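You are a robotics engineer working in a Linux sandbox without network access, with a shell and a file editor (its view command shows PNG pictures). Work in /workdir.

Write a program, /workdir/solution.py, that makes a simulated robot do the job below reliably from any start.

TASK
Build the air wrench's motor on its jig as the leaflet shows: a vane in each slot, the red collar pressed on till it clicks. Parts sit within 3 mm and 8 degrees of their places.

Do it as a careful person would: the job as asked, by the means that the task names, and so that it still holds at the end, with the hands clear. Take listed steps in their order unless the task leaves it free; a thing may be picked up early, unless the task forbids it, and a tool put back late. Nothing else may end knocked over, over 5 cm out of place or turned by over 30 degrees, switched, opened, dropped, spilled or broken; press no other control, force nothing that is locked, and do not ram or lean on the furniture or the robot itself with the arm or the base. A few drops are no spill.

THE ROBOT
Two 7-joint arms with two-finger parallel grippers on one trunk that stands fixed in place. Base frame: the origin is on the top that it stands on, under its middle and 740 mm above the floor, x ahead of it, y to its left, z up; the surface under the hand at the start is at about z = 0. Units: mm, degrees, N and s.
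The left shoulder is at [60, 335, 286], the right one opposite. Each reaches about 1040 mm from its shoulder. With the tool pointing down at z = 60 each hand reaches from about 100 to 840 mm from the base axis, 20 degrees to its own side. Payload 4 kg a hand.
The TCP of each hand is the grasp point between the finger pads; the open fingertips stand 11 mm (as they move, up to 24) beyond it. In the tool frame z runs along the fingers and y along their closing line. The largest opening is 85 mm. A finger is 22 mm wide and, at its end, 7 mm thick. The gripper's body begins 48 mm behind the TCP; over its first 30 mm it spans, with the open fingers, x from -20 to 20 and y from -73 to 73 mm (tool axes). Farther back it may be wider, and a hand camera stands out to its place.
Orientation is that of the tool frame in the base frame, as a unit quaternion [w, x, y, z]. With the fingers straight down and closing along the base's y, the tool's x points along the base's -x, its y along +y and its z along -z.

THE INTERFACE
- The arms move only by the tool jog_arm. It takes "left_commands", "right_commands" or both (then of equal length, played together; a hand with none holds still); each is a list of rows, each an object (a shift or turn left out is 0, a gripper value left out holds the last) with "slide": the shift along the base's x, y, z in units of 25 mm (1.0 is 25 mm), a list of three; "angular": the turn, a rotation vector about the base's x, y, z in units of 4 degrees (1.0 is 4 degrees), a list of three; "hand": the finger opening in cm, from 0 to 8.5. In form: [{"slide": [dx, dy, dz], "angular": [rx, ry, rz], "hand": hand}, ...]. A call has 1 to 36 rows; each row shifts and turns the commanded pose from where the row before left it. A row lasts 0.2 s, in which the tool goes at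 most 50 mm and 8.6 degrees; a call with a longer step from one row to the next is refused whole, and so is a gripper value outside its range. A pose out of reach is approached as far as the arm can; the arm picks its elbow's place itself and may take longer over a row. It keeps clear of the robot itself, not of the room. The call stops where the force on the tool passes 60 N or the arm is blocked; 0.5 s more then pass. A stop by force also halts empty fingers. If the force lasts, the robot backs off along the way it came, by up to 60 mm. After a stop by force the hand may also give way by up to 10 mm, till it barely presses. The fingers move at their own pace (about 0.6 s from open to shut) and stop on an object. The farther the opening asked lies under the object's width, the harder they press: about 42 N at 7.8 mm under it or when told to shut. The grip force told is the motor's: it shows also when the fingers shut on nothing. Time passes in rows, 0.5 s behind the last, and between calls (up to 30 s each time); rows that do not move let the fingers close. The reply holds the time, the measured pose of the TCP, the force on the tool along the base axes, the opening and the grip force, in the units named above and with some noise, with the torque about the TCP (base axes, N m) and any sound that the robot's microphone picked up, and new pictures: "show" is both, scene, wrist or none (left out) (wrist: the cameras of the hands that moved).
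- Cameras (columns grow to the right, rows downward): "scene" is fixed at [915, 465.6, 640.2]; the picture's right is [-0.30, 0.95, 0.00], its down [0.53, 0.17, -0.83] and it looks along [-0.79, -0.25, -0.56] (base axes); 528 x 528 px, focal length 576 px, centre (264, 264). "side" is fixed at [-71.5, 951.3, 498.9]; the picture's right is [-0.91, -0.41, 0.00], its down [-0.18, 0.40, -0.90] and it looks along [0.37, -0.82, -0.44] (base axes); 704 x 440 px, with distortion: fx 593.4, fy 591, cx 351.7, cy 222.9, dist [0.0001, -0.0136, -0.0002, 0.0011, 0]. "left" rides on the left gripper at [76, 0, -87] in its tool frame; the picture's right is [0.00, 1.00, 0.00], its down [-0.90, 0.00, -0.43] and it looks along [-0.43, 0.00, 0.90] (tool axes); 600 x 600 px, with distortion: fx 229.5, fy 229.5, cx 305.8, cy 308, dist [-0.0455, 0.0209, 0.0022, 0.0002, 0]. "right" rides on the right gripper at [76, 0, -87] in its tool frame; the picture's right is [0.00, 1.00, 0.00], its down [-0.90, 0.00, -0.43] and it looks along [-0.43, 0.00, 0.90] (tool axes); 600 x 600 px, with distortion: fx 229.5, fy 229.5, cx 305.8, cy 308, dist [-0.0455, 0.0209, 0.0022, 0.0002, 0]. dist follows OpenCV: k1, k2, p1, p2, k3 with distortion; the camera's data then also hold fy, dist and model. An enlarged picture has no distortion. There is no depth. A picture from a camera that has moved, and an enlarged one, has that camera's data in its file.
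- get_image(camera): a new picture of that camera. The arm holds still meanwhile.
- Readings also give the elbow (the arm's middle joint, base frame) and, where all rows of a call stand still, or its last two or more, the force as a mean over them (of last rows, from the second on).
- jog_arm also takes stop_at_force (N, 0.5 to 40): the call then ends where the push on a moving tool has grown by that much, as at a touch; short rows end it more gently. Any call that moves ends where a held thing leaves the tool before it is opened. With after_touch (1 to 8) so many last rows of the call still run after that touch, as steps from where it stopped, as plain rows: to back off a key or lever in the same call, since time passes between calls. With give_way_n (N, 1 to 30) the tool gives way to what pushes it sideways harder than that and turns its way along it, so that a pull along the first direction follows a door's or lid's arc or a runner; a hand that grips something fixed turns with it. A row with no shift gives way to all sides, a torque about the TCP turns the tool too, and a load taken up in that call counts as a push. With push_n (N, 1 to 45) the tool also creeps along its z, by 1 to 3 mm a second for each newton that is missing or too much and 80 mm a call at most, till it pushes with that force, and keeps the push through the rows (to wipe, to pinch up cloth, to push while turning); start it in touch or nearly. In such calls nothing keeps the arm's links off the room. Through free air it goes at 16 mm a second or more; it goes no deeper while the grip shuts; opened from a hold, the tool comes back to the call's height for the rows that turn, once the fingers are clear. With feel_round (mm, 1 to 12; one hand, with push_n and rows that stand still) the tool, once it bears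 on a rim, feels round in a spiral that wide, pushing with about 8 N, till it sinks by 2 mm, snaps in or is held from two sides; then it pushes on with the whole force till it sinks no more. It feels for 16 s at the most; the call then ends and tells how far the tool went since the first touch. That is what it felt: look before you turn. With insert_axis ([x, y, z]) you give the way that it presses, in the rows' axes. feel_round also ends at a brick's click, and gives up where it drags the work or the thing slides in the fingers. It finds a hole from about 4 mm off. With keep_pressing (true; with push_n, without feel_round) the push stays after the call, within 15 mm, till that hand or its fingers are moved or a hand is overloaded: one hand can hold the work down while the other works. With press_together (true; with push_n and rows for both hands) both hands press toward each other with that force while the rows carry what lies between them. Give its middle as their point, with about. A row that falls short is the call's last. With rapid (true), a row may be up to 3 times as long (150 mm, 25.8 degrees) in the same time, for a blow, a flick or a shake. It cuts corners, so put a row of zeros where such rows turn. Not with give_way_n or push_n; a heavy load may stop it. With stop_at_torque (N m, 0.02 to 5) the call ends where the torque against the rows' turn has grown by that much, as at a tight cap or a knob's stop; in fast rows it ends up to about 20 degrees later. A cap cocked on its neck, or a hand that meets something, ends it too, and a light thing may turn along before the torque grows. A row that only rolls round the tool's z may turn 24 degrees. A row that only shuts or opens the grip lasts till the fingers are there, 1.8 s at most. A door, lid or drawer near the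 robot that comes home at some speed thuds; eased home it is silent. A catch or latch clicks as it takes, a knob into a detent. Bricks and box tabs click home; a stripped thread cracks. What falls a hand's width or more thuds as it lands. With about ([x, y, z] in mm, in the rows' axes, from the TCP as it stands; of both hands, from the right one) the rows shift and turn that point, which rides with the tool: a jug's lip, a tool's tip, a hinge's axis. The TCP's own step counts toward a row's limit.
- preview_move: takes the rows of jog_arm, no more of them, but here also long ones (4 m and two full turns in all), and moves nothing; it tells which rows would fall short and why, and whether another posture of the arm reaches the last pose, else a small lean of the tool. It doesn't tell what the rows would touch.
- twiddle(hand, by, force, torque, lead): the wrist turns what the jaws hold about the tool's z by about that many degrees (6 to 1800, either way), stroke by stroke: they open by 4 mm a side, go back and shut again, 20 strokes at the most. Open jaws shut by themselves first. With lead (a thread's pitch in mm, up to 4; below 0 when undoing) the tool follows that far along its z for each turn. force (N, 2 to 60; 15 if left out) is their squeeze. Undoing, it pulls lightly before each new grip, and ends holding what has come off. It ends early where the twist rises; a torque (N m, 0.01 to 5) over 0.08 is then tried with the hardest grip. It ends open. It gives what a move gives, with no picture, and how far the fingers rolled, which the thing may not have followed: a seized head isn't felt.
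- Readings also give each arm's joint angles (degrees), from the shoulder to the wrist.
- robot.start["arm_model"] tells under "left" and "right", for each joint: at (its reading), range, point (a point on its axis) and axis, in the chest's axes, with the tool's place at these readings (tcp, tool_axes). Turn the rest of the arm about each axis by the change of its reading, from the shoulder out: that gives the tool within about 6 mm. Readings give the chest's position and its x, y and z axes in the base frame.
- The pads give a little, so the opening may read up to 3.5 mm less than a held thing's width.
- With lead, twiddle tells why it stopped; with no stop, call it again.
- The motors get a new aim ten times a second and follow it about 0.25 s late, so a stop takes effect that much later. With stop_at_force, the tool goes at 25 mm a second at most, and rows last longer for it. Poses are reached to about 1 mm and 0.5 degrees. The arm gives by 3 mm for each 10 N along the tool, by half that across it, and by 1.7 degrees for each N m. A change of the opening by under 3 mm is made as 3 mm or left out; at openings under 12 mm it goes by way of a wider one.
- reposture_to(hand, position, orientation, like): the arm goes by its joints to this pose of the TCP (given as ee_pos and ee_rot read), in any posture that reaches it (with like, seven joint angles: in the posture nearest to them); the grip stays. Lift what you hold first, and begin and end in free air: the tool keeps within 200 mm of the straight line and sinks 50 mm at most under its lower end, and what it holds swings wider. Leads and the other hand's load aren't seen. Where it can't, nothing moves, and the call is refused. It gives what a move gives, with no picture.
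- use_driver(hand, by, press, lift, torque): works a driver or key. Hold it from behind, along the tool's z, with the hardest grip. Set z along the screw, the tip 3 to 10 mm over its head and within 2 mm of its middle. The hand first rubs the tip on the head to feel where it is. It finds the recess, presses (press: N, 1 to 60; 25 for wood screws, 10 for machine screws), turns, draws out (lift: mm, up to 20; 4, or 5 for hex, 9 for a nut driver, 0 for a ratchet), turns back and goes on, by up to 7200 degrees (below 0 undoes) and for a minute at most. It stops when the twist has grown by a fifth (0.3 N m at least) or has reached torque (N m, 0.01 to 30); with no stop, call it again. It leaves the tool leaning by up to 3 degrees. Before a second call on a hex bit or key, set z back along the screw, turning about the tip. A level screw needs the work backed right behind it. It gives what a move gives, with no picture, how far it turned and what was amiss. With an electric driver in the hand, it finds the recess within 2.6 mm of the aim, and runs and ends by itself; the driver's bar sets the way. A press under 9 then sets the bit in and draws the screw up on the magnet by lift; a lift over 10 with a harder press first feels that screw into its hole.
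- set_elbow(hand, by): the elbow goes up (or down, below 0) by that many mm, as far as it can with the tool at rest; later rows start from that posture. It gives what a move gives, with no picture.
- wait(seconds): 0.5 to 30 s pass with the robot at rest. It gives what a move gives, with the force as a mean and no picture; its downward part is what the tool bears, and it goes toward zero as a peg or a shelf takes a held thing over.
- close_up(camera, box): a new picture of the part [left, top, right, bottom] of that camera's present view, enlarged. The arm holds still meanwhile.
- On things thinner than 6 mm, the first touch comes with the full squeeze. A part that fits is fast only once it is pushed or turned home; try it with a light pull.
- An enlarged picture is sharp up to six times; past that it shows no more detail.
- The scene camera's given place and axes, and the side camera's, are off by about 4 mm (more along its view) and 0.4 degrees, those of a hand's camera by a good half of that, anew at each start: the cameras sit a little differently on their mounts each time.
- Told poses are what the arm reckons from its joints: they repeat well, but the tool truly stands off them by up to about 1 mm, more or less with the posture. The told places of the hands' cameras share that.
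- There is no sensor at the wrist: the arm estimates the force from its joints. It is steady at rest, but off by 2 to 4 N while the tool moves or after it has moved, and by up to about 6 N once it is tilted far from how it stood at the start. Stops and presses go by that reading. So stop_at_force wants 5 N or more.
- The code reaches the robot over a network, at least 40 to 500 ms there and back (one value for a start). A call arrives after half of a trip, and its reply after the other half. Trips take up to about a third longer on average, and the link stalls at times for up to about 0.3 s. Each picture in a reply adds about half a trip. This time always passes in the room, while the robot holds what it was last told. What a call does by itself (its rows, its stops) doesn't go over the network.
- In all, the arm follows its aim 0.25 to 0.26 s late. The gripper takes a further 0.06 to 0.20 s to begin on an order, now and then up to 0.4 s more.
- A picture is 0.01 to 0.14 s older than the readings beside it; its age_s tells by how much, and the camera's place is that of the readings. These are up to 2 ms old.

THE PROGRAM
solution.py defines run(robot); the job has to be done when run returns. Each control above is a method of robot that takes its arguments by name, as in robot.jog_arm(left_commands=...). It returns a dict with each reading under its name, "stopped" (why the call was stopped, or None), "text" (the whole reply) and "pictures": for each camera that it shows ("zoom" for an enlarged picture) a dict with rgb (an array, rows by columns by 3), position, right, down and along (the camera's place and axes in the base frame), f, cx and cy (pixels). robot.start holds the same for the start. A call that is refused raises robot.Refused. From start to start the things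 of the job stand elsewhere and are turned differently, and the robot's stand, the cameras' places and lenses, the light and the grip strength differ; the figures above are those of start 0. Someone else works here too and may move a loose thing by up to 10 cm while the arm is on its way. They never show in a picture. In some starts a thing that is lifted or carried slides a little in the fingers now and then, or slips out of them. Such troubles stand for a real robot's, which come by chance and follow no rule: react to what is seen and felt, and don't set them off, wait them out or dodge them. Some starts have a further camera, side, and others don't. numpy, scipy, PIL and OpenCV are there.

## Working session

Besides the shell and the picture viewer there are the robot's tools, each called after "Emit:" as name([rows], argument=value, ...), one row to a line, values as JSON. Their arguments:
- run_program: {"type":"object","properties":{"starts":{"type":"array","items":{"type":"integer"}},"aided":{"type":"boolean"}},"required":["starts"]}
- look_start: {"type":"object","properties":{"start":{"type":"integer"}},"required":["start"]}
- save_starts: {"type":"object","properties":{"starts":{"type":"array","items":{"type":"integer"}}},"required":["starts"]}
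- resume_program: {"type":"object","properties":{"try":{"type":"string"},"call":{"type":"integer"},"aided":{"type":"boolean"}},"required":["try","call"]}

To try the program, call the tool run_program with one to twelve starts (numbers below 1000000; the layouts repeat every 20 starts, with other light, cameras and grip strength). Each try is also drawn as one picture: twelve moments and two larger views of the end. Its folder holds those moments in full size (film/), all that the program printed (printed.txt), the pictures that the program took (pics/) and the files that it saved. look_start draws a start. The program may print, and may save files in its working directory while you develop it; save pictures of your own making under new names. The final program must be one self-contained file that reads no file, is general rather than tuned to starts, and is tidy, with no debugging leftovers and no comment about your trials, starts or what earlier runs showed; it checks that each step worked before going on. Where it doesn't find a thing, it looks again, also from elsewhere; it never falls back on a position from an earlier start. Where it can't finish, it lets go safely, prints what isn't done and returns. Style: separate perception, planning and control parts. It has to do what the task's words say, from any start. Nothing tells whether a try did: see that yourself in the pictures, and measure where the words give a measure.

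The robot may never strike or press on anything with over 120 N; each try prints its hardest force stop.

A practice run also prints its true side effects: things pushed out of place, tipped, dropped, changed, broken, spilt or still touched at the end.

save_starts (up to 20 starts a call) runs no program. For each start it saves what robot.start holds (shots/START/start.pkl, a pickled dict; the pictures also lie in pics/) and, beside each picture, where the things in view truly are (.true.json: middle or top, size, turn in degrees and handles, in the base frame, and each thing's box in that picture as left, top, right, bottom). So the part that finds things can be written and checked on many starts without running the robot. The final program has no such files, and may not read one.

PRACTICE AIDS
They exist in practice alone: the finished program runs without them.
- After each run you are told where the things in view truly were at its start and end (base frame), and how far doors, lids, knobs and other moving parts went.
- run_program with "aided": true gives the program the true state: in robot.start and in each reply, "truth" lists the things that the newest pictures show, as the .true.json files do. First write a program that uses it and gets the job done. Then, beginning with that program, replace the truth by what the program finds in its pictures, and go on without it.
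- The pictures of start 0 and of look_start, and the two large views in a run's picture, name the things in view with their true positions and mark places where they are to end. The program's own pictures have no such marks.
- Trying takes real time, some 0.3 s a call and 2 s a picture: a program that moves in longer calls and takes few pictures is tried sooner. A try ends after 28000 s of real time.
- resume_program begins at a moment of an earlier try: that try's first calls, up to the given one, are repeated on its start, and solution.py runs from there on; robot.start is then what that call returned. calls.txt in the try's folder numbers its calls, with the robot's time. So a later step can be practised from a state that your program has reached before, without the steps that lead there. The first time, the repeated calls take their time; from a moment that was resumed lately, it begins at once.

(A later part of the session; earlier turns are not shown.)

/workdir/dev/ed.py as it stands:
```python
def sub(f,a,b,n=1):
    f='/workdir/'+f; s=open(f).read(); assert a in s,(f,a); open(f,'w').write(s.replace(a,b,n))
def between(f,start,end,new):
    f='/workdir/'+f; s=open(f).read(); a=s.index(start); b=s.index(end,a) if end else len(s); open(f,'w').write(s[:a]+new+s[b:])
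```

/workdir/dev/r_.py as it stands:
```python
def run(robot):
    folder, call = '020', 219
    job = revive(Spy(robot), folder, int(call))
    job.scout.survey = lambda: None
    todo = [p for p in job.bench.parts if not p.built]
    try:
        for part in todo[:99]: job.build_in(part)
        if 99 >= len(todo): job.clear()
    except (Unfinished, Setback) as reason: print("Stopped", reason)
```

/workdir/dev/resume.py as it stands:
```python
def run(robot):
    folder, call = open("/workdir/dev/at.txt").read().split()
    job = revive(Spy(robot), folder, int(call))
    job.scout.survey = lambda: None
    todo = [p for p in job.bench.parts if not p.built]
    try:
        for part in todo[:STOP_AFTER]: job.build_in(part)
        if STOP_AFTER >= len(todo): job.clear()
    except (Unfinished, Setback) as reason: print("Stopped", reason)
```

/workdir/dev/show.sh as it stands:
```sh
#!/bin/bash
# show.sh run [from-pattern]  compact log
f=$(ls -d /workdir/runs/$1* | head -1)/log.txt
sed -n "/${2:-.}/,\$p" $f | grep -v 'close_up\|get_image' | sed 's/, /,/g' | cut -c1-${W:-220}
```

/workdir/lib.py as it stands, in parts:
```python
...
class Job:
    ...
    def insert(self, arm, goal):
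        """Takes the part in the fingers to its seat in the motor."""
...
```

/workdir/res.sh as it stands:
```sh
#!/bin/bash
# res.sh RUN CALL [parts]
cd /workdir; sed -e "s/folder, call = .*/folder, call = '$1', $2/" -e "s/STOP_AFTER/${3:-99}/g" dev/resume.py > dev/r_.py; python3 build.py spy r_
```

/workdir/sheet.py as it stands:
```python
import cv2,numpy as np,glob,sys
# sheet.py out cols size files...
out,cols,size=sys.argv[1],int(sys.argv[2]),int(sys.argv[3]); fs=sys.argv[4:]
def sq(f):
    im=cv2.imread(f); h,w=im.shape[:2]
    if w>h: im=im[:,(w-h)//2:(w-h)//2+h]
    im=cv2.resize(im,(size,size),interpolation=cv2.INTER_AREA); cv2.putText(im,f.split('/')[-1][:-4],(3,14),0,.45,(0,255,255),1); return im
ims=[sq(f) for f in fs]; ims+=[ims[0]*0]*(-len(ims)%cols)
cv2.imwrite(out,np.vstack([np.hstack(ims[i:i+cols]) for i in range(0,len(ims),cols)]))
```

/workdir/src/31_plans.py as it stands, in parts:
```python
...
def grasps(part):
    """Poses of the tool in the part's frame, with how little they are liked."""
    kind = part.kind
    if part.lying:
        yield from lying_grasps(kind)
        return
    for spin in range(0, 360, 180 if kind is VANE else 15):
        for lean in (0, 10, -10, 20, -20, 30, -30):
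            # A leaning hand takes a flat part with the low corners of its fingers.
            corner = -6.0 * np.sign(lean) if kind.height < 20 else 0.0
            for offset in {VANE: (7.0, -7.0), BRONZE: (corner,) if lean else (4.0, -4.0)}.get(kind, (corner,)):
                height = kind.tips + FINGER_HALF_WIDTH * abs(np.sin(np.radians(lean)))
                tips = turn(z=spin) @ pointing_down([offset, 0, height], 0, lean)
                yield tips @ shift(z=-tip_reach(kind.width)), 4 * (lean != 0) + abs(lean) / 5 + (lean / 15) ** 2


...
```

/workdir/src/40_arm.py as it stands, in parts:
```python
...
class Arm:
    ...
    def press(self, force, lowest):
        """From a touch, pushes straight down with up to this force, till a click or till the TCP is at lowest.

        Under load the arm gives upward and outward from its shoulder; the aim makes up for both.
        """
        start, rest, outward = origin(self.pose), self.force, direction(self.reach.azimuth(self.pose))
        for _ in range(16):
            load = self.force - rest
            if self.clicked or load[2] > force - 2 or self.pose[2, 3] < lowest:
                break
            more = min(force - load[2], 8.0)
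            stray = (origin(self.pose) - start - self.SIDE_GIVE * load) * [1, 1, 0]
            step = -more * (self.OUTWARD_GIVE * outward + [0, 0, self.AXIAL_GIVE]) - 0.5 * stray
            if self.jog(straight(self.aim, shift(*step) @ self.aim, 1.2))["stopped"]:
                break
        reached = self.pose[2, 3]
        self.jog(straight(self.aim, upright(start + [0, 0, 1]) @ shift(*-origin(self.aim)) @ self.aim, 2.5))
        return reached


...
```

```bash
cd /workdir; W=170 dev/show.sh 021 | grep -v '^  #' | head -150
```

```text
== vane 30 @219 cpu 0 [('long dow',268.0,9.0,60.0,-89.0,1),('bronze e',245.0,10.0,38.0,-90.0,0),('slotted ',245.0,11.0,73.0,91.0,0),('motor cy',245.0,10.0,66.0,-92.0,0)]
plan left 26.8 lean 0 goal [254.48  16.4   74.5 ]
confirm [ 200.11 -260.56    8.  ] 89.94 was [ 199.11 -260.      8.  ] -269.88 fit 1.0 colours 1.0
hold [-7.55 -0.27 59.14] moved [-0.98 -0.27  0.27] [ 0.31 -1.27 -0.  ] fit 1.0 at [ 199.98 -259.88   28.42] 0.95
hold [-8.87 -0.13 61.01] moved [-1.31  0.14  1.87] [ 0.14 -1.7   0.  ] fit 1.0 at [ 199.02 -258.44   30.63] 1.83
SETBACK it met something as it was put down
== vane 30 @242 cpu 1 [('long dow',268.0,9.0,60.0,-89.0,1),('bronze e',245.0,10.0,38.0,-90.0,0),('slotted ',245.0,11.0,73.0,91.0,0),('motor cy',245.0,10.0,66.0,-92.0,0)]
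hold [-7.71 -0.35 59.11] moved [ 1.15 -0.21 -1.9 ] [-0.16  1.42 -0.  ] fit 1.0 at [221.2   -2.08 124.06] 1.59
mark rotor [0.43 0.11 0.  ] 0.9 fit 0.85
lowered [254.66  17.04  74.5 ] [255.05  16.86  74.5 ]
seat [-16.79  -0.22  17.87] [-0.23 11.5   0.  ] fit 1.0
== vane -30 @255 cpu 2 [('long dow',268.0,9.0,60.0,-89.0,1),('bronze e',245.0,10.0,38.0,-90.0,0),('slotted ',245.0,11.0,73.0,91.0,0),('motor cy',245.0,10.0,66.0,-92.0,0),
plan left 23.5 lean 0 goal [254.5   4.8  74.5]
confirm [ 200.01 -230.48    8.  ] -269.59 was [ 199.04 -230.      8.  ] -269.88 fit 0.94 colours 1.0
hold [-6.39 -0.25 56.66] moved [ 0.33 -0.25 -1.84] [ 0.13  0.43 -0.  ] fit 1.0 at [ 199.4  -230.79   30.83] 0.51
hold [-8.19 -0.54 60.16] moved [-1.8  -0.29  3.5 ] [ 0.3 -2.4  0. ] fit 1.0 at [ 198.67 -228.19   30.1 ] 2.38
SETBACK it met something as it was put down
== vane -30 @272 cpu 3 [('long dow',268.0,9.0,60.0,-89.0,1),('bronze e',245.0,10.0,38.0,-90.0,0),('slotted ',245.0,11.0,73.0,91.0,0),('motor cy',245.0,10.0,66.0,-92.0,0),
hold [-9.01  0.17 60.4 ] moved [-0.83  0.71  0.24] [-0.39 -1.04  0.  ] fit 1.0 at [218.23  24.04 121.45] 1.33
mark rotor [0.08 0.18 0.  ] 1.36 fit 0.93
lowered [254.45   4.92  75.3 ] [254.74   4.84  74.5 ]
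seat [-2.03  0.15 -7.19] [-0.06  5.29 -0.  ] fit 1.0
== vane 90 @285 cpu 3 [('long dow',268.0,9.0,60.0,-89.0,1),('bronze e',245.0,10.0,38.0,-90.0,0),('slotted ',245.0,11.0,73.0,90.0,0),('motor cy',245.0,10.0,66.0,-92.0,0),(
plan left 11.4 lean 0 goal [244.42  22.18  56.5 ]
confirm [ 200.04 -200.6     8.  ] -269.81 was [ 198.97 -200.      8.  ] -269.88 fit 0.91 colours 1.0
hold [-7.8  -0.78 59.91] moved [-1.   -0.78  1.11] [ 0.31 -1.29  0.  ] fit 1.0 at [243.86 -19.38 121.2 ] 1.37
mark rotor [0.43 0.21 0.  ] 0.24 fit 0.8
lowered [245.02  24.04  56.41] [244.69  23.57  56.5 ]
seat [-2.34 -0.22 28.39] [ -0.06 -16.25   0.  ] fit 1.0
== vane -90 @308 cpu 4 [('long dow',268.0,9.0,60.0,-89.0,1),('bronze e',245.0,10.0,38.0,-90.0,0),('slotted ',245.0,11.0,73.0,90.0,0),('motor cy',245.0,10.0,66.0,-92.0,0),
plan left 9.0 lean 0 goal [244.46  -1.02  56.5 ]
confirm [ 200.08 -170.66    8.  ] -269.82 was [ 198.91 -170.      8.  ] -269.88 fit 0.93 colours 1.0
hold [-7.74 -0.05 57.95] moved [-1.1  -0.05 -0.34] [ 0.09 -1.44 -0.  ] fit 1.0 at [244.28  39.82 122.16] 1.53
mark rotor [ 0.42 -0.06  0.  ] 0.55 fit 0.98
lowered [244.57  -1.67  59.49] [244.86  -1.86  59.5 ]
seat [-7.28  0.4  14.4 ] [ 0.41  1.04 -0.  ] fit 1.0
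== vane 150 @331 cpu 5 [('long dow',268.0,9.0,60.0,-89.0,1),('bronze e',245.0,10.0,38.0,-90.0,0),('slotted ',245.0,11.0,73.0,90.0,0),('motor cy',245.0,10.0,66.0,-92.0,0),
plan left 10.4 lean 0 goal [234.38  16.36  59.5 ]
confirm [ 200.19 -140.42    8.  ] -269.7 was [ 198.84 -140.      8.  ] -269.88 fit 0.86 colours 1.0
hold [-7.98  0.2  58.79] moved [-0.74  0.2   0.62] [ 0.02 -0.98 -0.  ] fit 1.0 at [269.29  -3.85 120.9 ] 0.91
mark rotor [0.16 0.27 0.  ] 0.66 fit 0.81
lowered [233.27  16.95  59.41] [233.52  17.17  59.5 ]
seat [-1.06 -0.48 29.55] [ -0.04 -18.86  -0.  ] fit 0.95
== vane -150 @355 cpu 6 [('long dow',268.0,9.0,60.0,-89.0,1),('bronze e',245.0,10.0,38.0,-90.0,0),('slotted ',245.0,10.0,73.0,90.0,0),('motor cy',245.0,10.0,66.0,-92.0,0)
plan left 9.5 lean 0 goal [234.41   4.76  59.5 ]
confirm [ 199.92 -110.9     8.  ] -269.95 was [ 198.78 -110.      8.  ] -269.88 fit 0.88 colours 1.0
hold [-7.6   0.34 58.18] moved [-1.01  0.34 -0.22] [-0.04 -1.32 -0.  ] fit 1.0 at [269.54  26.05 122.23] 1.4
mark rotor [0.17 0.07 0.  ] 0.69 fit 0.7
lowered [233.02   4.2   59.84] [233.66   4.4   59.5 ]
seat [-3.64 -0.06 -1.53] [0.12 4.99 0.  ] fit 1.0
== alloy end plate 0.0 @378 cpu 8 [('long dow',268.0,9.0,60.0,-89.0,1),('bronze e',245.0,10.0,38.0,-90.0,0),('slotted ',245.0,10.0,73.0,90.0,0),('motor cy',245.0,10.0,66.
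plan right 6.4 lean 0 goal [244.44  10.58  89.  ]
confirm [ 325.31 -338.58    0.  ] -12.46 was [ 324.49 -337.07    0.  ] -12.28 fit 0.71 colours 0.73
hold [-0.52  0.09 23.14] moved [-0.9   0.09  0.84] [ 0.42 -0.46  0.2 ] fit 0.94 at [181.29  10.41 121.36] 0.81
mark shaft [-0.27  0.47  0.  ] 0.0 fit 1.0
mark dowel [-1.   -1.43  0.  ] 0.0 fit 1.0
hold [-0.29 -0.14 23.22] moved [ 0.23 -0.23  0.08] [-0.07 -0.09 -0.01] fit 0.99 at [244.3   10.87 108.57] 0.12
hold [-0.22 -0.05 23.2 ] moved [ 0.08  0.09 -0.03] [0.07 0.13 0.04] fit 1.0 at [243.92  10.88 101.4 ] 0.07
lowered [244.27  10.28  88.9 ] [243.74  10.86  89.  ]
seat [-0.21 -0.31 -1.42] [0.11 0.1  1.1 ] fit 0.99
== bearing 0.0 @407 cpu 10 [('long dow',268.0,10.0,60.0,-89.0,1),('bronze e',245.0,10.0,38.0,-90.0,0),('slotted ',245.0,10.0,73.0,90.0,0),('motor cy',245.0,10.0,66.0,-92.
plan right 4.5 lean 0 goal [244.44  10.58  99.4 ]
confirm [379.1   89.47   0.  ] 0.0 was [378.86  90.6    0.  ] 0.0 fit 0.93 colours 1.0
hold [-1.38  0.27 27.8 ] moved [-1.    0.27  1.2 ] [ 1.29 -2.75 -0.02] fit 0.76 at [204.75  21.23 120.29] 3.01
mark shaft [-0.29  0.5   0.  ] 0.0 fit 0.84
mark alloy end plate [-0.35  0.15  0.  ] -3.46 fit 0.83
lowered [243.86  11.16 109.37] [244.04  10.77  99.4 ]
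touch 17.51
pressed -0.29 False
seat [ 1.68 -3.03  4.58] [ 1.24  0.49 -0.  ] fit 0.94
== collar 0.0 @455 cpu 13 [('long dow',268.0,9.0,60.0,-89.0,1),('bronze e',245.0,10.0,38.0,-90.0,0),('slotted ',245.0,10.0,73.0,90.0,1),('motor cy',245.0,10.0,66.0,-92.0,
plan left 19.4 lean 20 goal [244.44  10.58 101.  ]
confirm [  34.5  -212.22    0.  ] 0.0 was [  33.78 -211.93    0.  ] 0.0 fit 0.98 colours 1.0
SETBACK the fingers didn't close on it
== collar 0.0 @468 cpu 14 [('long dow',268.0,9.0,60.0,-89.0,1),('bronze e',245.0,10.0,38.0,-90.0,0),('slotted ',245.0,10.0,73.0,90.0,1),('motor cy',245.0,10.0,66.0,-92.0,
plan left 17.3 lean 20 goal [244.44  10.58 101.  ]
confirm [  34.52 -215.59    0.  ] 0.0 was [  34.5  -212.22    0.  ] 0.0 fit 0.97 colours 1.0
SETBACK the fingers didn't close on it
== collar 0.0 @477 cpu 15 [('long dow',268.0,9.0,60.0,-89.0,1),('bronze e',245.0,10.0,38.0,-90.0,0),('slotted ',245.0,10.0,73.0,90.0,1),('motor cy',245.0,10.0,66.0,-92.0,
plan left 17.6 lean 20 goal [244.44  10.58 101.  ]
confirm [  32.2 -215.2    0. ] 0.0 was [  34.52 -215.59    0.  ] 0.0 fit 0.98 colours 1.0
SETBACK the fingers didn't close on it
== collar 0.0 @486 cpu 16 [('long dow',268.0,9.0,60.0,-89.0,1),('bronze e',245.0,10.0,38.0,-90.0,0),('slotted ',245.0,10.0,73.0,90.0,1),('motor cy',245.0,10.0,66.0,-92.0,
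plan left 18.1 lean 20 goal [244.44  10.58 101.  ]
confirm [  26.22 -218.26    0.  ] 0.0 was [  32.2 -215.2    0. ] 0.0 fit 0.98 colours 1.0
SETBACK the fingers didn't close on it
== collar 0.0 @495 cpu 16 [('long dow',268.0,9.0,60.0,-89.0,1),('bronze e',245.0,10.0,38.0,-90.0,0),('slotted ',245.0,10.0,73.0,90.0,1),('motor cy',245.0,10.0,66.0,-92.0,
plan left 19.2 lean 30 goal [244.44  10.58 101.  ]
confirm [  24.5  -220.74    0.  ] 0.0 was [  26.22 -218.26    0.  ] 0.0 fit 0.98 colours 1.0
SETBACK the fingers didn't close on it
== collar 0.0 @504 cpu 17 [('long dow',268.0,9.0,60.0,-89.0,1),('bronze e',245.0,10.0,38.0,-90.0,0),('slotted ',245.0,10.0,73.0,90.0,1),('motor cy',245.0,10.0,66.0,-92.0,
plan left 19.4 lean 30 goal [244.44  10.58 101.  ]
confirm [  21.65 -221.33    0.  ] 0.0 was [  24.5  -220.74    0.  ] 0.0 fit 0.98 colours 1.0
SETBACK the fingers didn't close on it
== collar 0.0 @513 cpu 18 [('long dow',268.0,9.0,60.0,-89.0,1),('bronze e',245.0,10.0,38.0,-90.0,0),('slotted ',245.0,10.0,73.0,90.0,1),('motor cy',245.0,10.0,66.0,-92.0,
plan left 19.6 lean 30 goal [244.44  10.58 101.  ]
confirm [  20.59 -224.8     0.  ] 0.0 was [  21.65 -221.33    0.  ] 0.0 fit 0.98 colours 1.0
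SETBACK the fingers didn't close on it
== collar 0.0 @522 cpu 18 [('long dow',268.0,9.0,60.0,-89.0,1),('bronze e',245.0,10.0,38.0,-90.0,0),('slotted ',245.0,10.0,73.0,90.0,1),('motor cy',245.0,10.0,66.0,-92.0,
plan left 19.9 lean 30 goal [244.44  10.58 101.  ]
confirm [  17.86 -226.08    0.  ] 0.0 was [  20.59 -224.8     0.  ] 0.0 fit 0.98 colours 1.0
SETBACK the fingers didn't close on it
== collar 0.0 @531 cpu 19 [('long dow',268.0,9.0,60.0,-89.0,1),('bronze e',245.0,10.0,38.0,-90.0,0),('slotted ',245.0,10.0,73.0,90.0,1),('motor cy',245.0,10.0,66.0,-92.0,
plan left 20.2 lean 30 goal [244.44  10.58 101.  ]
confirm [  15.64 -227.08    0.  ] 0.0 was [  17.86 -226.08    0.  ] 0.0 fit 0.99 colours 1.0
SETBACK the fingers didn't close on it
```

```bash
cd /workdir && W=200 dev/show.sh 021 '== alloy' | head -95
```

```text
== alloy end plate 0.0 @378 cpu 8 [('long dow',268.0,9.0,60.0,-89.0,1),('bronze e',245.0,10.0,38.0,-90.0,0),('slotted ',245.0,10.0,73.0,90.0,0),('motor cy',245.0,10.0,66.0,-92.0,0),('fibre va',233.0,4
plan right 6.4 lean 0 goal [244.44  10.58  89.  ]
  #380 t556.7 l n28   [91.8,693.6,219.5] F [-0.6,0.1,-1.9] w 12.0 q [-48,16,47,110,-14,60,96]  
  #381 t559.5 reposture_to  [92.7,693.8,220.1] q [-83,14,3,108,-1,58,81] 
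  #383 t563.6 r n16  7.2 [324.2,-336.9,145.4] F [0.3,-1.9,1.0] w 72.4 q [-18,10,-19,132,5,38,-16]  
  #384 t565.0 r n3   [324.2,-337.3,41.6] F [0.5,-1.4,0.5] w 72.4 q [-9,28,-9,140,19,13,-30]  
confirm [ 325.31 -338.58    0.  ] -12.46 was [ 324.49 -337.07    0.  ] -12.28 fit 0.71 colours 0.73
  #387 t566.9 r n4   [325.4,-338.8,33.8] F [1.4,-1.5,1.3] w 72.4 q [-8,30,-8,140,20,11,-30]  
  #388 t568.7 r n6 {'stop_at_force': 7.0}  [325.1,-338.4,22.3] F [0.7,-1.3,-0.1] w 72.4 q [-6,32,-5,140,20,9,-31]  
  #389 t570.5 r n1  0.0 [325.0,-338.4,22.3] F [0.8,-1.4,0.0] w 58.0 q [-6,32,-5,140,20,9,-31]  
  #390 t571.9 r n4   [325.2,-338.5,42.3] F [0.8,-1.4,-1.8] w 58.0 q [-8,28,-9,139,19,14,-30]  
  #392 t576.4 r n18   [181.5,10.4,150.7] F [1.0,-1.9,-0.5] w 58.0 q [45,23,-33,115,17,46,-87]  
  #393 t577.2 r n1   [181.9,10.5,144.5] F [1.1,-2.0,-0.7] w 58.0 q [45,24,-33,115,18,46,-88]  
hold [-0.52  0.09 23.14] moved [-0.9   0.09  0.84] [ 0.42 -0.46  0.2 ] fit 0.94 at [181.29  10.41 121.36] 0.81
mark shaft [-0.27  0.47  0.  ] 0.0 fit 1.0
mark dowel [-1.   -1.43  0.  ] 0.0 fit 1.0
  #397 t579.8 r n6   [244.2,11.0,144.6] F [0.8,-0.6,-0.9] w 58.0 q [40,26,-30,111,18,48,-84]  
  #398 t581.2 r n4   [244.3,10.9,138.7] F [3.3,-1.0,-1.5] w 58.0 q [41,27,-29,111,18,47,-84]  
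  #399 t583.1 r n6 {'stop_at_force': 7.0}  [244.4,10.9,131.8] F [1.4,-1.6,0.3] w 58.0 q [41,27,-29,112,19,46,-84]  
hold [-0.29 -0.14 23.22] moved [ 0.23 -0.23  0.08] [-0.07 -0.09 -0.01] fit 0.99 at [244.3   10.87 108.57] 0.12
  #401 t584.4 r n2 {'stop_at_force': 7.0}  [244.4,10.9,132.0] F [1.3,-1.6,0.2] w 58.0 q [41,27,-29,112,19,46,-84]  
  #402 t586.2 r n6 {'stop_at_force': 7.0}  [244.0,11.0,124.6] F [2.6,-2.0,-0.9] w 58.0 q [42,28,-28,112,19,44,-85]  
hold [-0.22 -0.05 23.2 ] moved [ 0.08  0.09 -0.03] [0.07 0.13 0.04] fit 1.0 at [243.92  10.88 101.4 ] 0.07
  #404 t588.6 r n8 {'stop_at_force': 7.0}  [244.3,10.4,112.1] F [1.7,-0.7,-1.1] w 58.0 q [42,29,-27,113,20,42,-86]  
lowered [244.27  10.28  88.9 ] [243.74  10.86  89.  ]
  #405 t589.7 r n1  6.7 [244.3,10.5,112.2] F [1.7,-0.7,-0.4] w 67.2 q [42,29,-27,113,20,42,-86]  
  #406 t591.3 r n5   [243.9,10.4,145.8] F [0.6,-0.5,0.0] w 67.2 q [41,26,-29,111,17,48,-83]  
seat [-0.21 -0.31 -1.42] [0.11 0.1  1.1 ] fit 0.99
== bearing 0.0 @407 cpu 10 [('long dow',268.0,10.0,60.0,-89.0,1),('bronze e',245.0,10.0,38.0,-90.0,0),('slotted ',245.0,10.0,73.0,90.0,0),('motor cy',245.0,10.0,66.0,-92.0,0),('fibre va',233.0,4.0,67.
plan right 4.5 lean 0 goal [244.44  10.58  99.4 ]
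  #409 t595.7 r n6  4.2 [379.2,90.7,144.7] F [0.1,-1.4,0.5] w 42.0 q [43,40,-16,82,12,60,-107]  
  #410 t597.0 r n3   [378.7,90.8,44.8] F [1.5,-2.4,0.0] w 42.0 q [45,48,-14,88,14,46,-108]  
confirm [379.1   89.47   0.  ] 0.0 was [378.86  90.6    0.  ] 0.0 fit 0.93 colours 1.0
  #413 t598.8 r n4   [379.3,89.5,36.3] F [-0.1,-1.4,-0.1] w 42.0 q [44,48,-14,88,15,45,-110]  
  #414 t600.5 r n5 {'stop_at_force': 7.0}  [379.0,89.0,26.6] F [0.6,0.7,-1.1] w 42.0 q [44,49,-14,89,16,44,-110]  
  #415 t601.5 r n1  0.0 [379.0,88.9,26.6] F [0.7,0.5,-0.9] w 28.0 q [44,49,-14,89,16,44,-110]  
  #416 t602.9 r n4   [379.2,89.4,47.2] F [1.9,-0.6,-1.3] w 28.0 q [44,47,-14,88,15,46,-110]  
  #418 t606.2 r n11   [205.7,20.6,154.5] F [1.1,-2.1,0.5] w 28.0 q [47,24,-27,112,14,48,-96]  
  #419 t607.1 r n1   [206.1,21.1,148.1] F [1.7,-0.8,0.6] w 28.0 q [47,24,-27,112,15,47,-97]  
hold [-1.38  0.27 27.8 ] moved [-1.    0.27  1.2 ] [ 1.29 -2.75 -0.02] fit 0.76 at [204.75  21.23 120.29] 3.01
mark shaft [-0.29  0.5   0.  ] 0.0 fit 0.84
mark alloy end plate [-0.35  0.15  0.  ] -3.46 fit 0.83
  #423 t610.0 r n5   [244.5,11.6,148.4] F [1.6,-0.3,-1.1] w 28.0 q [46,25,-24,110,17,49,-95]  
  #424 t611.4 r n4   [244.2,11.8,143.3] F [1.9,-1.0,0.9] w 28.0 q [46,26,-24,110,18,48,-95]  
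  #425 t613.3 r n6 {'stop_at_force': 7.0}  [244.4,11.8,137.7] F [1.3,-0.8,3.2] w 28.0 q [46,26,-24,111,18,47,-95]  
  #426 t614.5 r n5 {'stop_at_force': 7.0}  [244.4,11.8,137.6] F [1.6,-0.5,1.0] w 28.0 q [46,26,-24,111,18,47,-95] stopped in row 3 (right hand): TOUCH 
  #427 t615.8 r n6 {'stop_at_force': 7.0}  [244.3,11.8,137.6] F [1.0,-1.3,1.2] w 28.0 q [46,26,-24,111,18,47,-96] stopped in row 3 (right hand): TOUCH 
  #428 t617.0 r n7 {'stop_at_force': 7.0}  [244.3,11.9,137.6] F [0.7,-1.0,1.1] w 28.0 q [47,26,-24,111,18,47,-96] stopped in row 3 (right hand): TOUCH 
  #429 t618.4 r n7 {'stop_at_force': 14}  [244.1,12.0,137.2] F [2.1,-1.5,-0.2] w 28.0 q [47,26,-23,111,18,47,-96] stopped in row 4 (right hand): TOUCH 
lowered [243.86  11.16 109.37] [244.04  10.77  99.4 ]
  #430 t619.5 r n1  3.7 [244.1,11.8,137.0] F [2.1,-1.2,-0.5] w 36.8 q [47,26,-23,111,18,47,-96]  
  #431 t620.9 r n4   [244.5,11.8,152.1] F [1.2,1.6,-0.7] w 36.8 q [46,25,-24,110,17,50,-94]  
  #433 t622.4 r n1  1.5 [243.9,10.5,150.8] F [1.0,-2.2,0.0] w 14.8 q [43,25,-26,110,14,48,-90]  
  #434 t623.2 r n1   [243.9,10.6,145.7] F [0.9,-0.2,0.4] w 14.8 q [43,25,-25,111,14,47,-91]  
  #435 t624.2 r n2   [244.1,10.8,146.0] F [0.8,-0.3,0.4] w 14.8 q [43,25,-25,111,14,47,-91]  
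  #436 t626.2 r n20 {'stop_at_force': 7.0}  [244.3,11.2,143.1] F [-0.3,0.2,0.1] w 14.8 q [43,26,-25,111,14,47,-91] stopped in row 7 (right hand): TOUCH 
touch 17.51
  #437 t627.4 r n3   [244.3,10.9,143.1] F [0.5,0.4,4.5] w 14.8 q [43,25,-25,111,14,47,-91]  
  #438 t628.6 r n3   [244.2,10.9,143.0] F [0.4,0.0,11.0] w 14.8 q [43,25,-25,111,14,46,-91]  
  #439 t629.9 r n3   [244.1,10.8,141.1] F [1.4,-0.8,11.8] w 14.8 q [43,25,-25,111,15,46,-91]  
  #440 t631.2 r n3   [244.2,10.5,141.0] F [2.2,-0.9,16.3] w 14.8 q [43,25,-25,112,14,46,-90]  
  #441 t632.4 r n3   [244.1,10.7,140.3] F [1.3,-1.4,19.2] w 14.8 q [43,25,-25,112,14,45,-90]  
  #442 t633.6 r n3   [244.4,10.6,139.4] F [1.3,-1.3,21.7] w 14.8 q [43,25,-25,112,14,45,-91]  
  #443 t634.9 r n3   [244.2,10.6,137.4] F [1.7,-2.5,22.7] w 14.8 q [43,26,-25,112,15,45,-91]  
  #444 t636.1 r n3   [244.1,10.1,134.6] F [3.2,-0.6,24.1] w 15.2 q [43,26,-25,113,15,44,-91]  
  #445 t637.3 r n3   [243.9,9.9,133.0] F [3.3,0.0,24.3] w 15.2 q [43,26,-24,113,15,44,-91]  
  #446 t638.5 r n3   [243.9,10.0,130.2] F [2.2,-0.9,23.8] w 15.2 q [43,26,-24,113,15,43,-91]  
  #447 t639.7 r n3   [243.9,10.1,128.8] F [2.4,-0.2,24.0] w 15.2 q [43,26,-24,113,15,43,-91]  
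  #448 t641.0 r n3   [243.8,9.7,126.0] F [1.6,1.0,24.2] w 15.2 q [44,27,-24,113,16,42,-92]  
  #449 t642.2 r n3   [244.0,10.0,125.4] F [1.4,0.4,29.8] w 15.2 q [44,27,-24,113,16,42,-92]  
  #450 t643.4 r n3   [243.9,10.0,125.3] F [0.5,-0.9,35.0] w 15.2 q [44,27,-24,113,16,42,-92]  
  #451 t644.6 r n3   [243.9,10.0,125.3] F [0.0,-1.8,39.6] w 15.2 q [44,27,-24,113,16,42,-92]  
  #452 t645.9 r n3   [243.9,9.8,125.3] F [0.1,-2.0,45.9] w 16.0 q [44,27,-24,113,16,42,-92]  
  #453 t649.7 r n16   [243.1,9.7,144.1] F [1.9,-2.6,-1.1] w 14.8 q [43,25,-25,111,14,47,-90]  
pressed -0.29 False
  #454 t650.9 r n3   [243.1,10.0,152.7] F [2.2,-2.6,0.9] w 14.8 q [43,24,-25,110,13,48,-89]  
seat [ 1.68 -3.03  4.58] [ 1.24  0.49 -0.  ] fit 0.94
== collar 0.0 @455 cpu 13 [('long dow',268.0,9.0,60.0,-89.0,1),('bronze e',245.0,10.0,38.0,-90.0,0),('slotted ',245.0,10.0,73.0,90.0,1),('motor cy',245.0,10.0,66.0,-92.0,0),('fibre va',234.0,4.0,67.0,
plan left 19.4 lean 20 goal [244.44  10.58 101.  ]
  #457 t659.3 r n29   [88.6,-693.6,219.7] F [1.4,0.8,0.0] w 14.8 q [-59,14,33,109,-9,59,-65]  
  #458 t662.2 reposture_to  [88.1,-692.6,219.6] q [-82,13,4,109,-1,58,-74] 
  #460 t670.1 l n36  3.6 [209.6,-123.6,162.0] F [-1.4,0.1,1.8] w 36.0 q [48,33,-19,94,-8,54,-86]  
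  #461 t671.8 l n5  3.6 [46.1,-204.7,153.9] F [-0.3,1.3,-0.5] w 36.0 q [70,36,-18,92,-10,46,-107]  
  #462 t673.2 l n4   [46.3,-204.5,48.6] F [0.1,0.7,-0.1] w 36.0 q [68,46,-19,97,-10,32,-103]  
confirm [  34.5  -212.22    0.  ] 0.0 was [  33.78 -211.93    0.  ] 0.0 fit 0.98 colours 1.0
  #465 t675.0 l n4   [47.0,-205.3,40.6] F [-1.5,0.4,1.0] w 36.0 q [68,47,-19,97,-10,31,-103]  
  #466 t676.9 l n6 {'stop_at_force': 7.0}  [46.7,-205.1,28.9] F [-0.6,0.9,1.1] w 36.0 q [68,49,-19,97,-10,29,-102]  
  #467 t678.3 l n1  0.0 [47.2,-206.4,32.3] F [-1.9,-1.3,5.7] w 0.0 q [69,48,-19,97,-9,29,-103]  
  #468 t679.9 l n1  3.6 [47.2,-206.4,32.5] F [-1.5,-1.4,1.2] w 36.0 q [69,48,-19,97,-9,29,-102]  
SETBACK the fingers didn't close on it
== collar 0.0 @468 cpu 14 [('long dow',268.0,9.0,60.0,-89.0,1),('bronze e',245.0,10.0,38.0,-90.0,0),('slotted ',245.0,10.0,73.0,90.0,1),('motor cy',245.0,10.0,66.0,-92.0,0),('fibre va',234.0,4.0,67.0,
plan left 17.3 lean 20 goal [244.44  10.58 101.  ]
  #470 t682.4 l n6  3.6 [46.5,-204.4,153.9] F [-0.6,0.3,0.5] w 36.0 q [69,36,-18,92,-11,46,-106]  
  #471 t683.7 l n3   [46.6,-204.8,47.6] F [-1.0,-0.2,1.2] w 36.0 q [69,46,-18,97,-11,31,-102]  
confirm [  34.52 -215.59    0.  ] 0.0 was [  34.5  -212.22    0.  ] 0.0 fit 0.97 colours 1.0
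```

```bash
cd /workdir && sed -n '/== vane -150/,/== collar 0.0 @468/p' runs/021_start3/log.txt | grep -A1 close_up | grep -v '^--\|^  #.* t[0-9]' | cut -c1-60 | paste - - 
```

```text
  #360 close_up ['pics/408_zoom.png']	confirm [ 199.92 -110.9     8.  ] -269.95 was [ 198.78 -110.
  #368 close_up ['pics/416_zoom.png']	hold [-7.6   0.34 58.18] moved [-1.01  0.34 -0.22] [-0.04 -1
  #369 close_up ['pics/417_zoom.png']	mark rotor [0.17 0.07 0.  ] 0.69 fit 0.7
  #378 close_up ['pics/427_zoom.png']	seat [-3.64 -0.06 -1.53] [0.12 4.99 0.  ] fit 1.0
  #386 close_up ['pics/435_zoom.png']	confirm [ 325.31 -338.58    0.  ] -12.46 was [ 324.49 -337.0
  #394 close_up ['pics/444_zoom.png']	hold [-0.52  0.09 23.14] moved [-0.9   0.09  0.84] [ 0.42 -0
  #395 close_up ['pics/445_zoom.png']	mark shaft [-0.27  0.47  0.  ] 0.0 fit 1.0
  #396 close_up ['pics/446_zoom.png']	mark dowel [-1.   -1.43  0.  ] 0.0 fit 1.0
  #400 close_up ['pics/450_zoom.png']	hold [-0.29 -0.14 23.22] moved [ 0.23 -0.23  0.08] [-0.07 -0
  #403 close_up ['pics/453_zoom.png']	hold [-0.22 -0.05 23.2 ] moved [ 0.08  0.09 -0.03] [0.07 0.1
  #407 close_up ['pics/457_zoom.png']	seat [-0.21 -0.31 -1.42] [0.11 0.1  1.1 ] fit 0.99
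  #412 close_up ['pics/462_zoom.png']	confirm [379.1   89.47   0.  ] 0.0 was [378.86  90.6    0.  
  #420 close_up ['pics/471_zoom.png']	hold [-1.38  0.27 27.8 ] moved [-1.    0.27  1.2 ] [ 1.29 -2
  #421 close_up ['pics/472_zoom.png']	mark shaft [-0.29  0.5   0.  ] 0.0 fit 0.84
  #422 close_up ['pics/473_zoom.png']	mark alloy end plate [-0.35  0.15  0.  ] -3.46 fit 0.83
  #455 close_up ['pics/507_zoom.png']	seat [ 1.68 -3.03  4.58] [ 1.24  0.49 -0.  ] fit 0.94
  #464 close_up ['pics/516_zoom.png']	confirm [  34.5  -212.22    0.  ] 0.0 was [  33.78 -211.93  
```

```bash
cd /workdir && P=runs/021_start3/pics; python3 sheet.py v/a.png 3 450 $P/417_zoom.png $P/427_zoom.png $P/445_zoom.png $P/457_zoom.png $P/462_zoom.png $P/471_zoom.png $P/473_zoom.png $P/507_zoom.png $P/516_zoom.png
```

```text
(no output)
```

View /workdir/v/a.png

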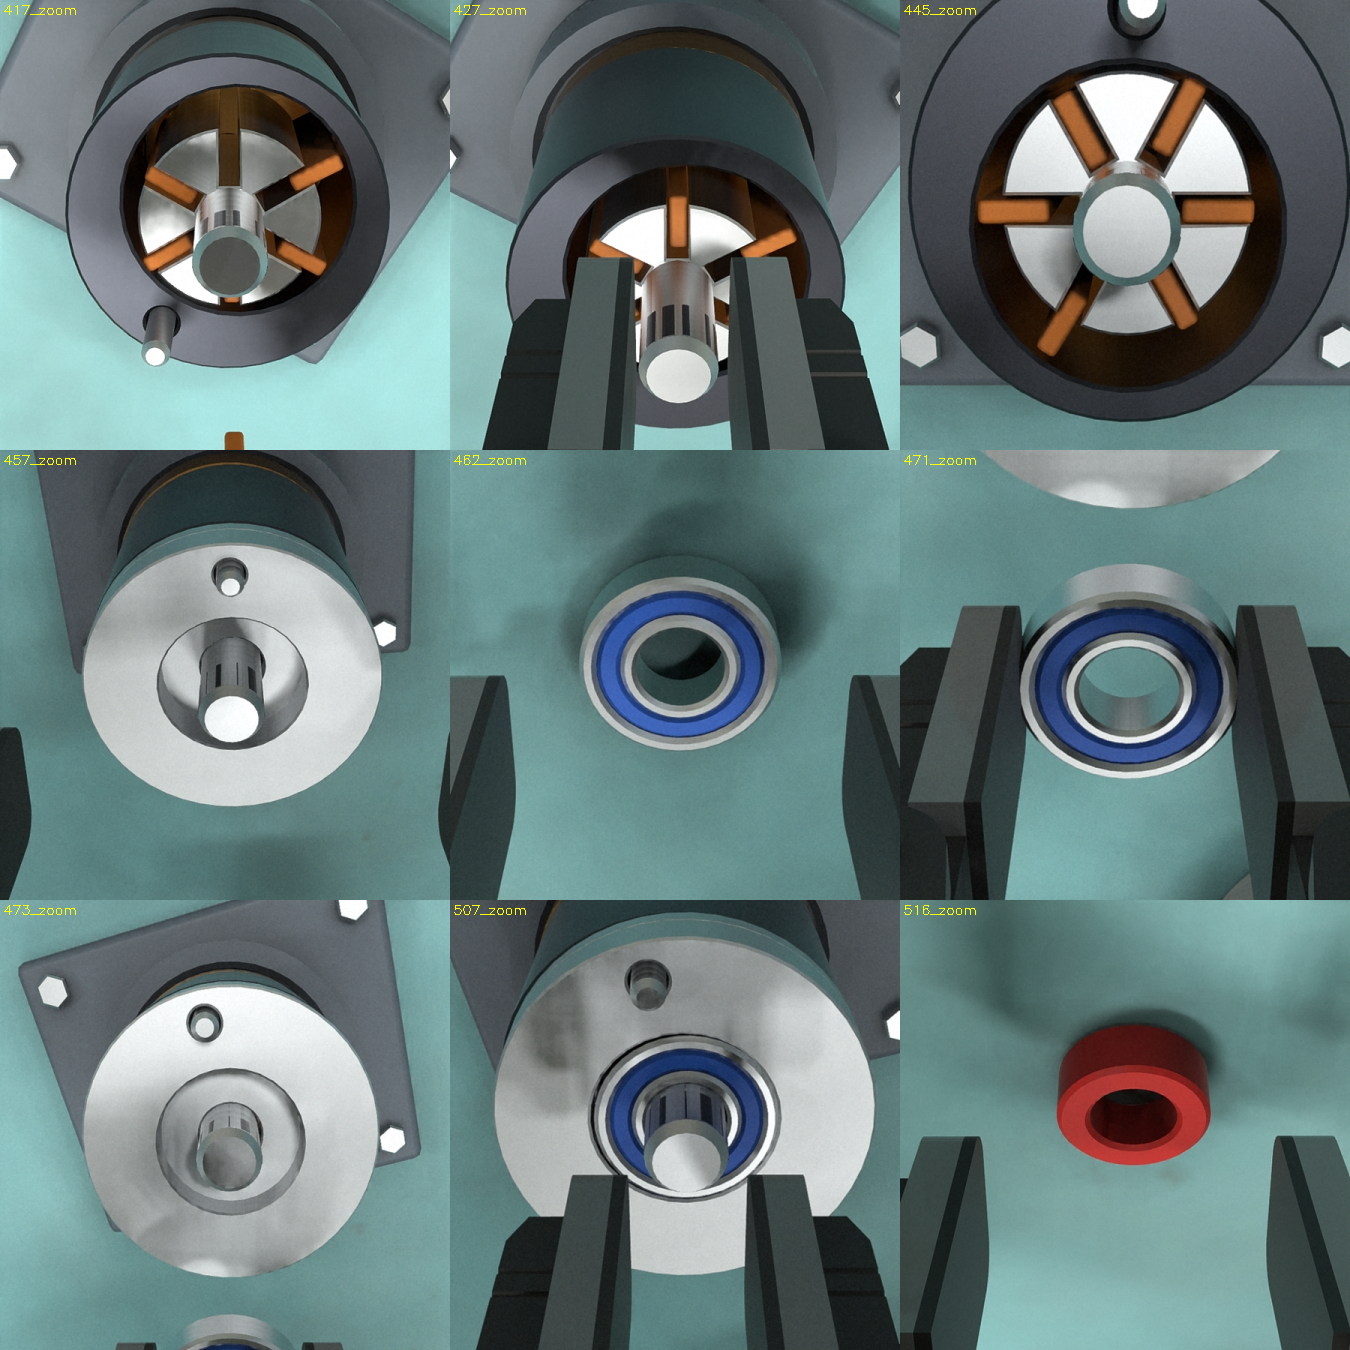

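```bash
cd /workdir && grep '^== ' runs/021_start3/log.txt | head -10 | sed "s/('long dow'.*('motor cy/(cy/" | cut -c1-330; W=170 dev/show.sh 021 '== vane 150' | head -32; sed -n '/== vane 150/,/== vane -150/p' runs/021_start3/log.txt | grep close_up
```

```text
== vane 30 @219 cpu 0 [(cy', 245.0, 10.0, 66.0, -92.0, 0)]
== vane 30 @242 cpu 1 [(cy', 245.0, 10.0, 66.0, -92.0, 0)]
== vane -30 @255 cpu 2 [(cy', 245.0, 10.0, 66.0, -92.0, 0), ('fibre va', 254.0, 17.0, 67.0, 30.0, 0)]
== vane -30 @272 cpu 3 [(cy', 245.0, 10.0, 66.0, -92.0, 0), ('fibre va', 254.0, 17.0, 67.0, 30.0, 0)]
== vane 90 @285 cpu 3 [(cy', 245.0, 10.0, 66.0, -92.0, 0), ('fibre va', 256.0, 4.0, 67.0, -29.0, 0), ('fibre va', 254.0, 16.0, 67.0, 30.0, 0)]
== vane -90 @308 cpu 4 [(cy', 245.0, 10.0, 66.0, -92.0, 0), ('fibre va', 244.0, 25.0, 67.0, 90.0, 0), ('fibre va', 256.0, 4.0, 67.0, -29.0, 0), ('fibre va', 254.0, 16.0, 67.0, 30.0, 0)]
== vane 150 @331 cpu 5 [(cy', 245.0, 10.0, 66.0, -92.0, 0), ('fibre va', 244.0, -2.0, 67.0, -90.0, 0), ('fibre va', 244.0, 25.0, 67.0, 90.0, 0), ('fibre va', 256.0, 4.0, 67.0, -29.0, 0), ('fibre va', 254.0, 16.0, 67.0, 30.0, 0)]
== vane -150 @355 cpu 6 [(cy', 245.0, 10.0, 66.0, -92.0, 0), ('fibre va', 230.0, 19.0, 67.0, 147.0, 0), ('fibre va', 244.0, -2.0, 67.0, -90.0, 0), ('fibre va', 244.0, 25.0, 67.0, 90.0, 0), ('fibre va', 256.0, 4.0, 67.0, -29.0, 0), ('fibre va', 254.0, 16.0, 67.0, 30.0, 0)]
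== alloy end plate 0.0 @378 cpu 8 [(cy', 245.0, 10.0, 66.0, -92.0, 0), ('fibre va', 233.0, 4.0, 67.0, -149.0, 0), ('fibre va', 230.0, 19.0, 67.0, 147.0, 0), ('fibre va', 244.0, -2.0, 67.0, -90.0, 0), ('fibre va', 244.0, 25.0, 67.0, 90.0, 0), ('fibre va', 256.0, 4.0, 67.0, -29.0, 0), ('fibre va', 254.0, 16.0, 67.0, 30.0, 0)]
== bearing 0.0 @407 cpu 10 [(cy', 245.0, 10.0, 66.0, -92.0, 0), ('fibre va', 233.0, 4.0, 67.0, -149.0, 0), ('fibre va', 230.0, 19.0, 67.0, 147.0, 0), ('fibre va', 244.0, -2.0, 67.0, -90.0, 0), ('fibre va', 244.0, 25.0, 67.0, 90.0, 0), ('fibre va', 256.0, 4.0, 67.0, -29.0, 0), ('fibre va', 254.0, 16.0, 67.0, 30.0, 0), ('alloy en'
== vane 150 @331 cpu 5 [('long dow',268.0,9.0,60.0,-89.0,1),('bronze e',245.0,10.0,38.0,-90.0,0),('slotted ',245.0,11.0,73.0,90.0,0),('motor cy',245.0,10.0,66.0,-92.0,0),
plan left 10.4 lean 0 goal [234.38  16.36  59.5 ]
  #333 t488.6 l n5  1.7 [199.3,-147.1,151.9] F [0.6,0.3,-1.2] w 16.8 q [55,38,-31,89,21,59,-2]  
  #334 t489.6 l n2   [198.2,-147.4,89.1] F [0.8,0.0,1.3] w 16.8 q [56,43,-28,93,24,50,-4]  
confirm [ 200.19 -140.42    8.  ] -269.7 was [ 198.84 -140.      8.  ] -269.88 fit 0.86 colours 1.0
  #337 t491.4 l n4   [200.2,-146.5,81.1] F [-0.3,-1.0,0.1] w 16.8 q [56,44,-28,93,25,49,-4]  
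  #338 t493.2 l n6 {'stop_at_force': 7.0}  [200.3,-147.4,66.1] F [-0.5,-0.8,-0.7] w 16.8 q [57,45,-27,94,26,47,-5]  
  #339 t494.3 l n1  0.0 [200.3,-147.4,66.2] F [-0.3,-0.8,-0.5] w 2.8 q [57,45,-27,94,26,47,-5]  
  #340 t495.7 l n4   [200.3,-147.3,85.5] F [-1.2,-0.9,-0.7] w 2.8 q [56,43,-28,93,24,50,-4]  
  #342 t500.5 l n20   [263.0,0.5,186.1] F [0.1,-1.8,-0.8] w 2.8 q [13,37,-70,107,39,65,112]  
  #343 t502.6 set_elbow 54.12 [262.7,-0.0,186.2] q [33,23,-34,107,15,55,136] 
  #344 t503.4 l n1   [262.4,0.0,179.7] F [-1.5,0.7,-0.9] w 2.8 q [33,23,-34,108,16,54,136]  
hold [-7.98  0.2  58.79] moved [-0.74  0.2   0.62] [ 0.02 -0.98 -0.  ] fit 1.0 at [269.29  -3.85 120.9 ] 0.91
mark rotor [0.16 0.27 0.  ] 0.66 fit 0.81
  #347 t505.6 l n5   [226.7,20.1,179.9] F [-0.3,-0.8,-1.0] w 2.8 q [33,20,-36,113,14,52,133]  
  #348 t507.4 l n6   [227.4,20.0,150.1] F [-0.1,0.0,0.5] w 2.8 q [35,23,-34,116,17,47,130]  
  #349 t509.3 l n6 {'stop_at_force': 7.0}  [226.9,20.7,143.2] F [-1.0,-0.6,0.0] w 2.8 q [35,24,-34,116,18,46,130]  
  #350 t511.1 l n6 {'stop_at_force': 7.0}  [227.3,20.2,136.0] F [-0.6,-1.1,1.0] w 2.8 q [36,24,-34,117,18,44,129]  
  #351 t512.9 l n6 {'stop_at_force': 7.0}  [227.5,20.0,129.8] F [-1.2,1.3,1.1] w 2.8 q [36,25,-33,118,19,43,129]  
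  #352 t515.0 l n7 {'stop_at_force': 7.0}  [227.0,20.4,118.3] F [-1.1,2.4,2.0] w 2.8 q [37,26,-32,118,20,41,128]  
lowered [233.27  16.95  59.41] [233.52  17.17  59.5 ]
  #353 t516.0 l n1  1.2 [227.0,20.4,118.4] F [-1.1,2.4,2.1] w 12.0 q [37,26,-32,118,20,41,128]  
  #354 t517.6 l n5   [227.1,20.7,153.0] F [-1.6,-0.9,0.0] w 12.0 q [34,23,-35,116,17,47,131]  
seat [-1.06 -0.48 29.55] [ -0.04 -18.86  -0.  ] fit 0.95
== vane -150 @355 cpu 6 [('long dow',268.0,9.0,60.0,-89.0,1),('bronze e',245.0,10.0,38.0,-90.0,0),('slotted ',245.0,10.0,73.0,90.0,0),('motor cy',245.0,10.0,66.0,-92.0,0)
plan left 9.5 lean 0 goal [234.41   4.76  59.5 ]
  #357 t522.3 l n15  1.7 [199.0,-117.4,152.2] F [-1.8,-0.6,-1.0] w 16.8 q [72,31,-1,96,1,54,16]  
  #358 t523.3 l n2   [199.6,-117.5,89.4] F [-0.1,-0.6,-1.3] w 16.8 q [72,36,-2,99,1,44,16]  
confirm [ 199.92 -110.9     8.  ] -269.95 was [ 198.78 -110.      8.  ] -269.88 fit 0.88 colours 1.0
  #361 t525.2 l n4   [199.6,-117.8,81.7] F [-1.1,-0.7,0.1] w 16.8 q [72,37,-2,100,1,43,16]  
  #362 t527.2 l n7 {'stop_at_force': 7.0}  [199.5,-117.3,66.4] F [-1.8,0.9,-0.3] w 16.8 q [72,39,-2,100,2,41,16]  
  #363 t528.4 l n1  0.0 [199.8,-117.5,66.4] F [-1.9,-0.4,-0.2] w 2.8 q [72,39,-2,100,2,41,16]  
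  #336 close_up ['pics/383_zoom.png']
  #345 close_up ['pics/392_zoom.png']
  #346 close_up ['pics/393_zoom.png']
  #355 close_up ['pics/403_zoom.png']
```

View /workdir/runs/021_start3/film.png

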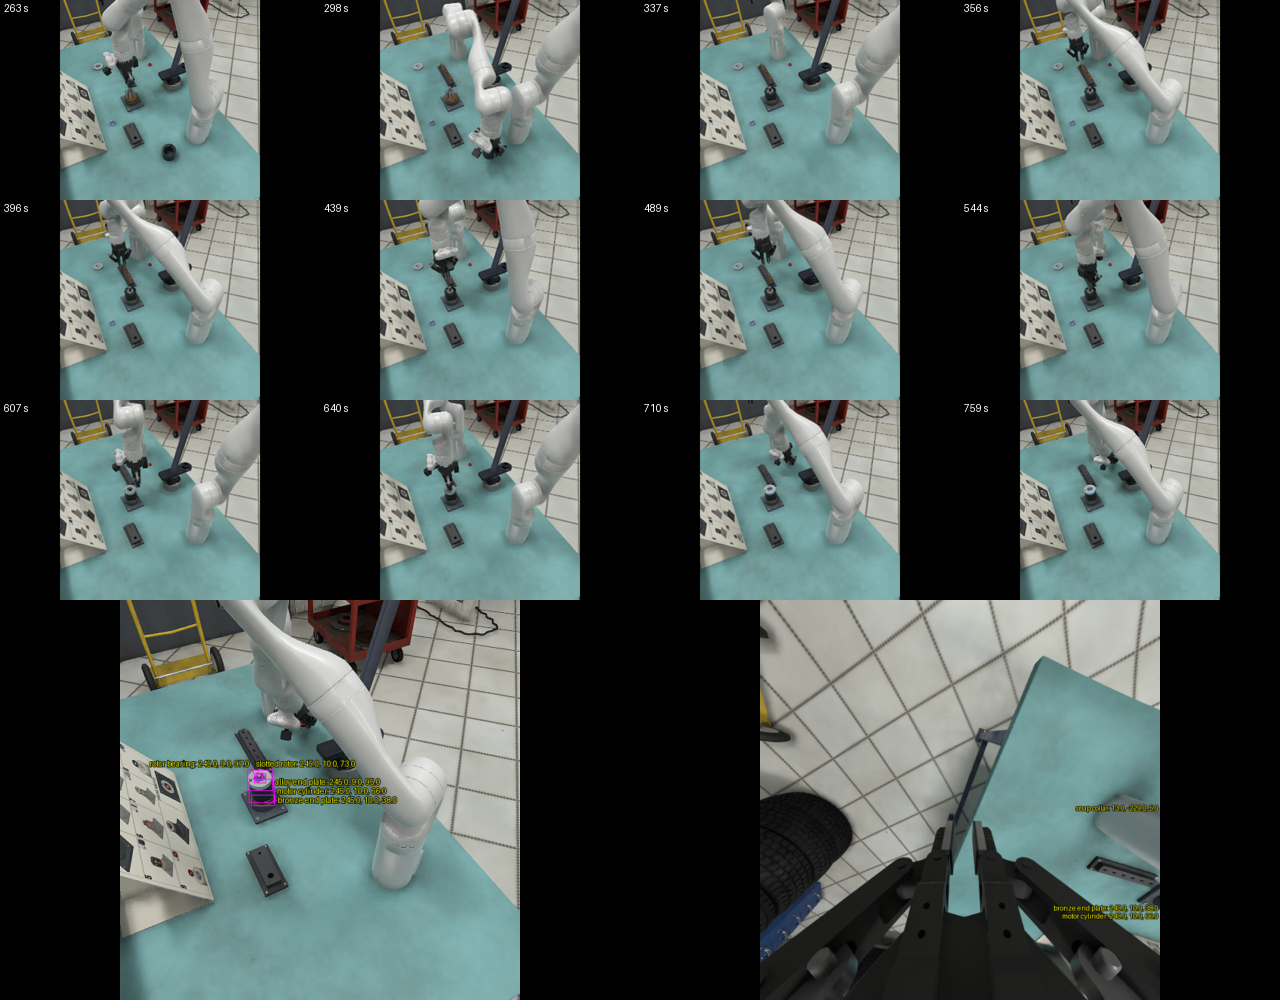

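```bash
cd /workdir && cat > /tmp/e.py <<'EOF'
import sys; sys.path.insert(0,'/workdir/dev')
from ed import *
sub('src/31_plans.py','corner = -6.0 * np.sign(lean)','corner = 6.0 * np.sign(lean)')
sub('src/40_arm.py','for _ in range(16):','for _ in range(30):')
EOF
python3 /tmp/e.py; ./res.sh 021 455
```

```text
(no output)
```

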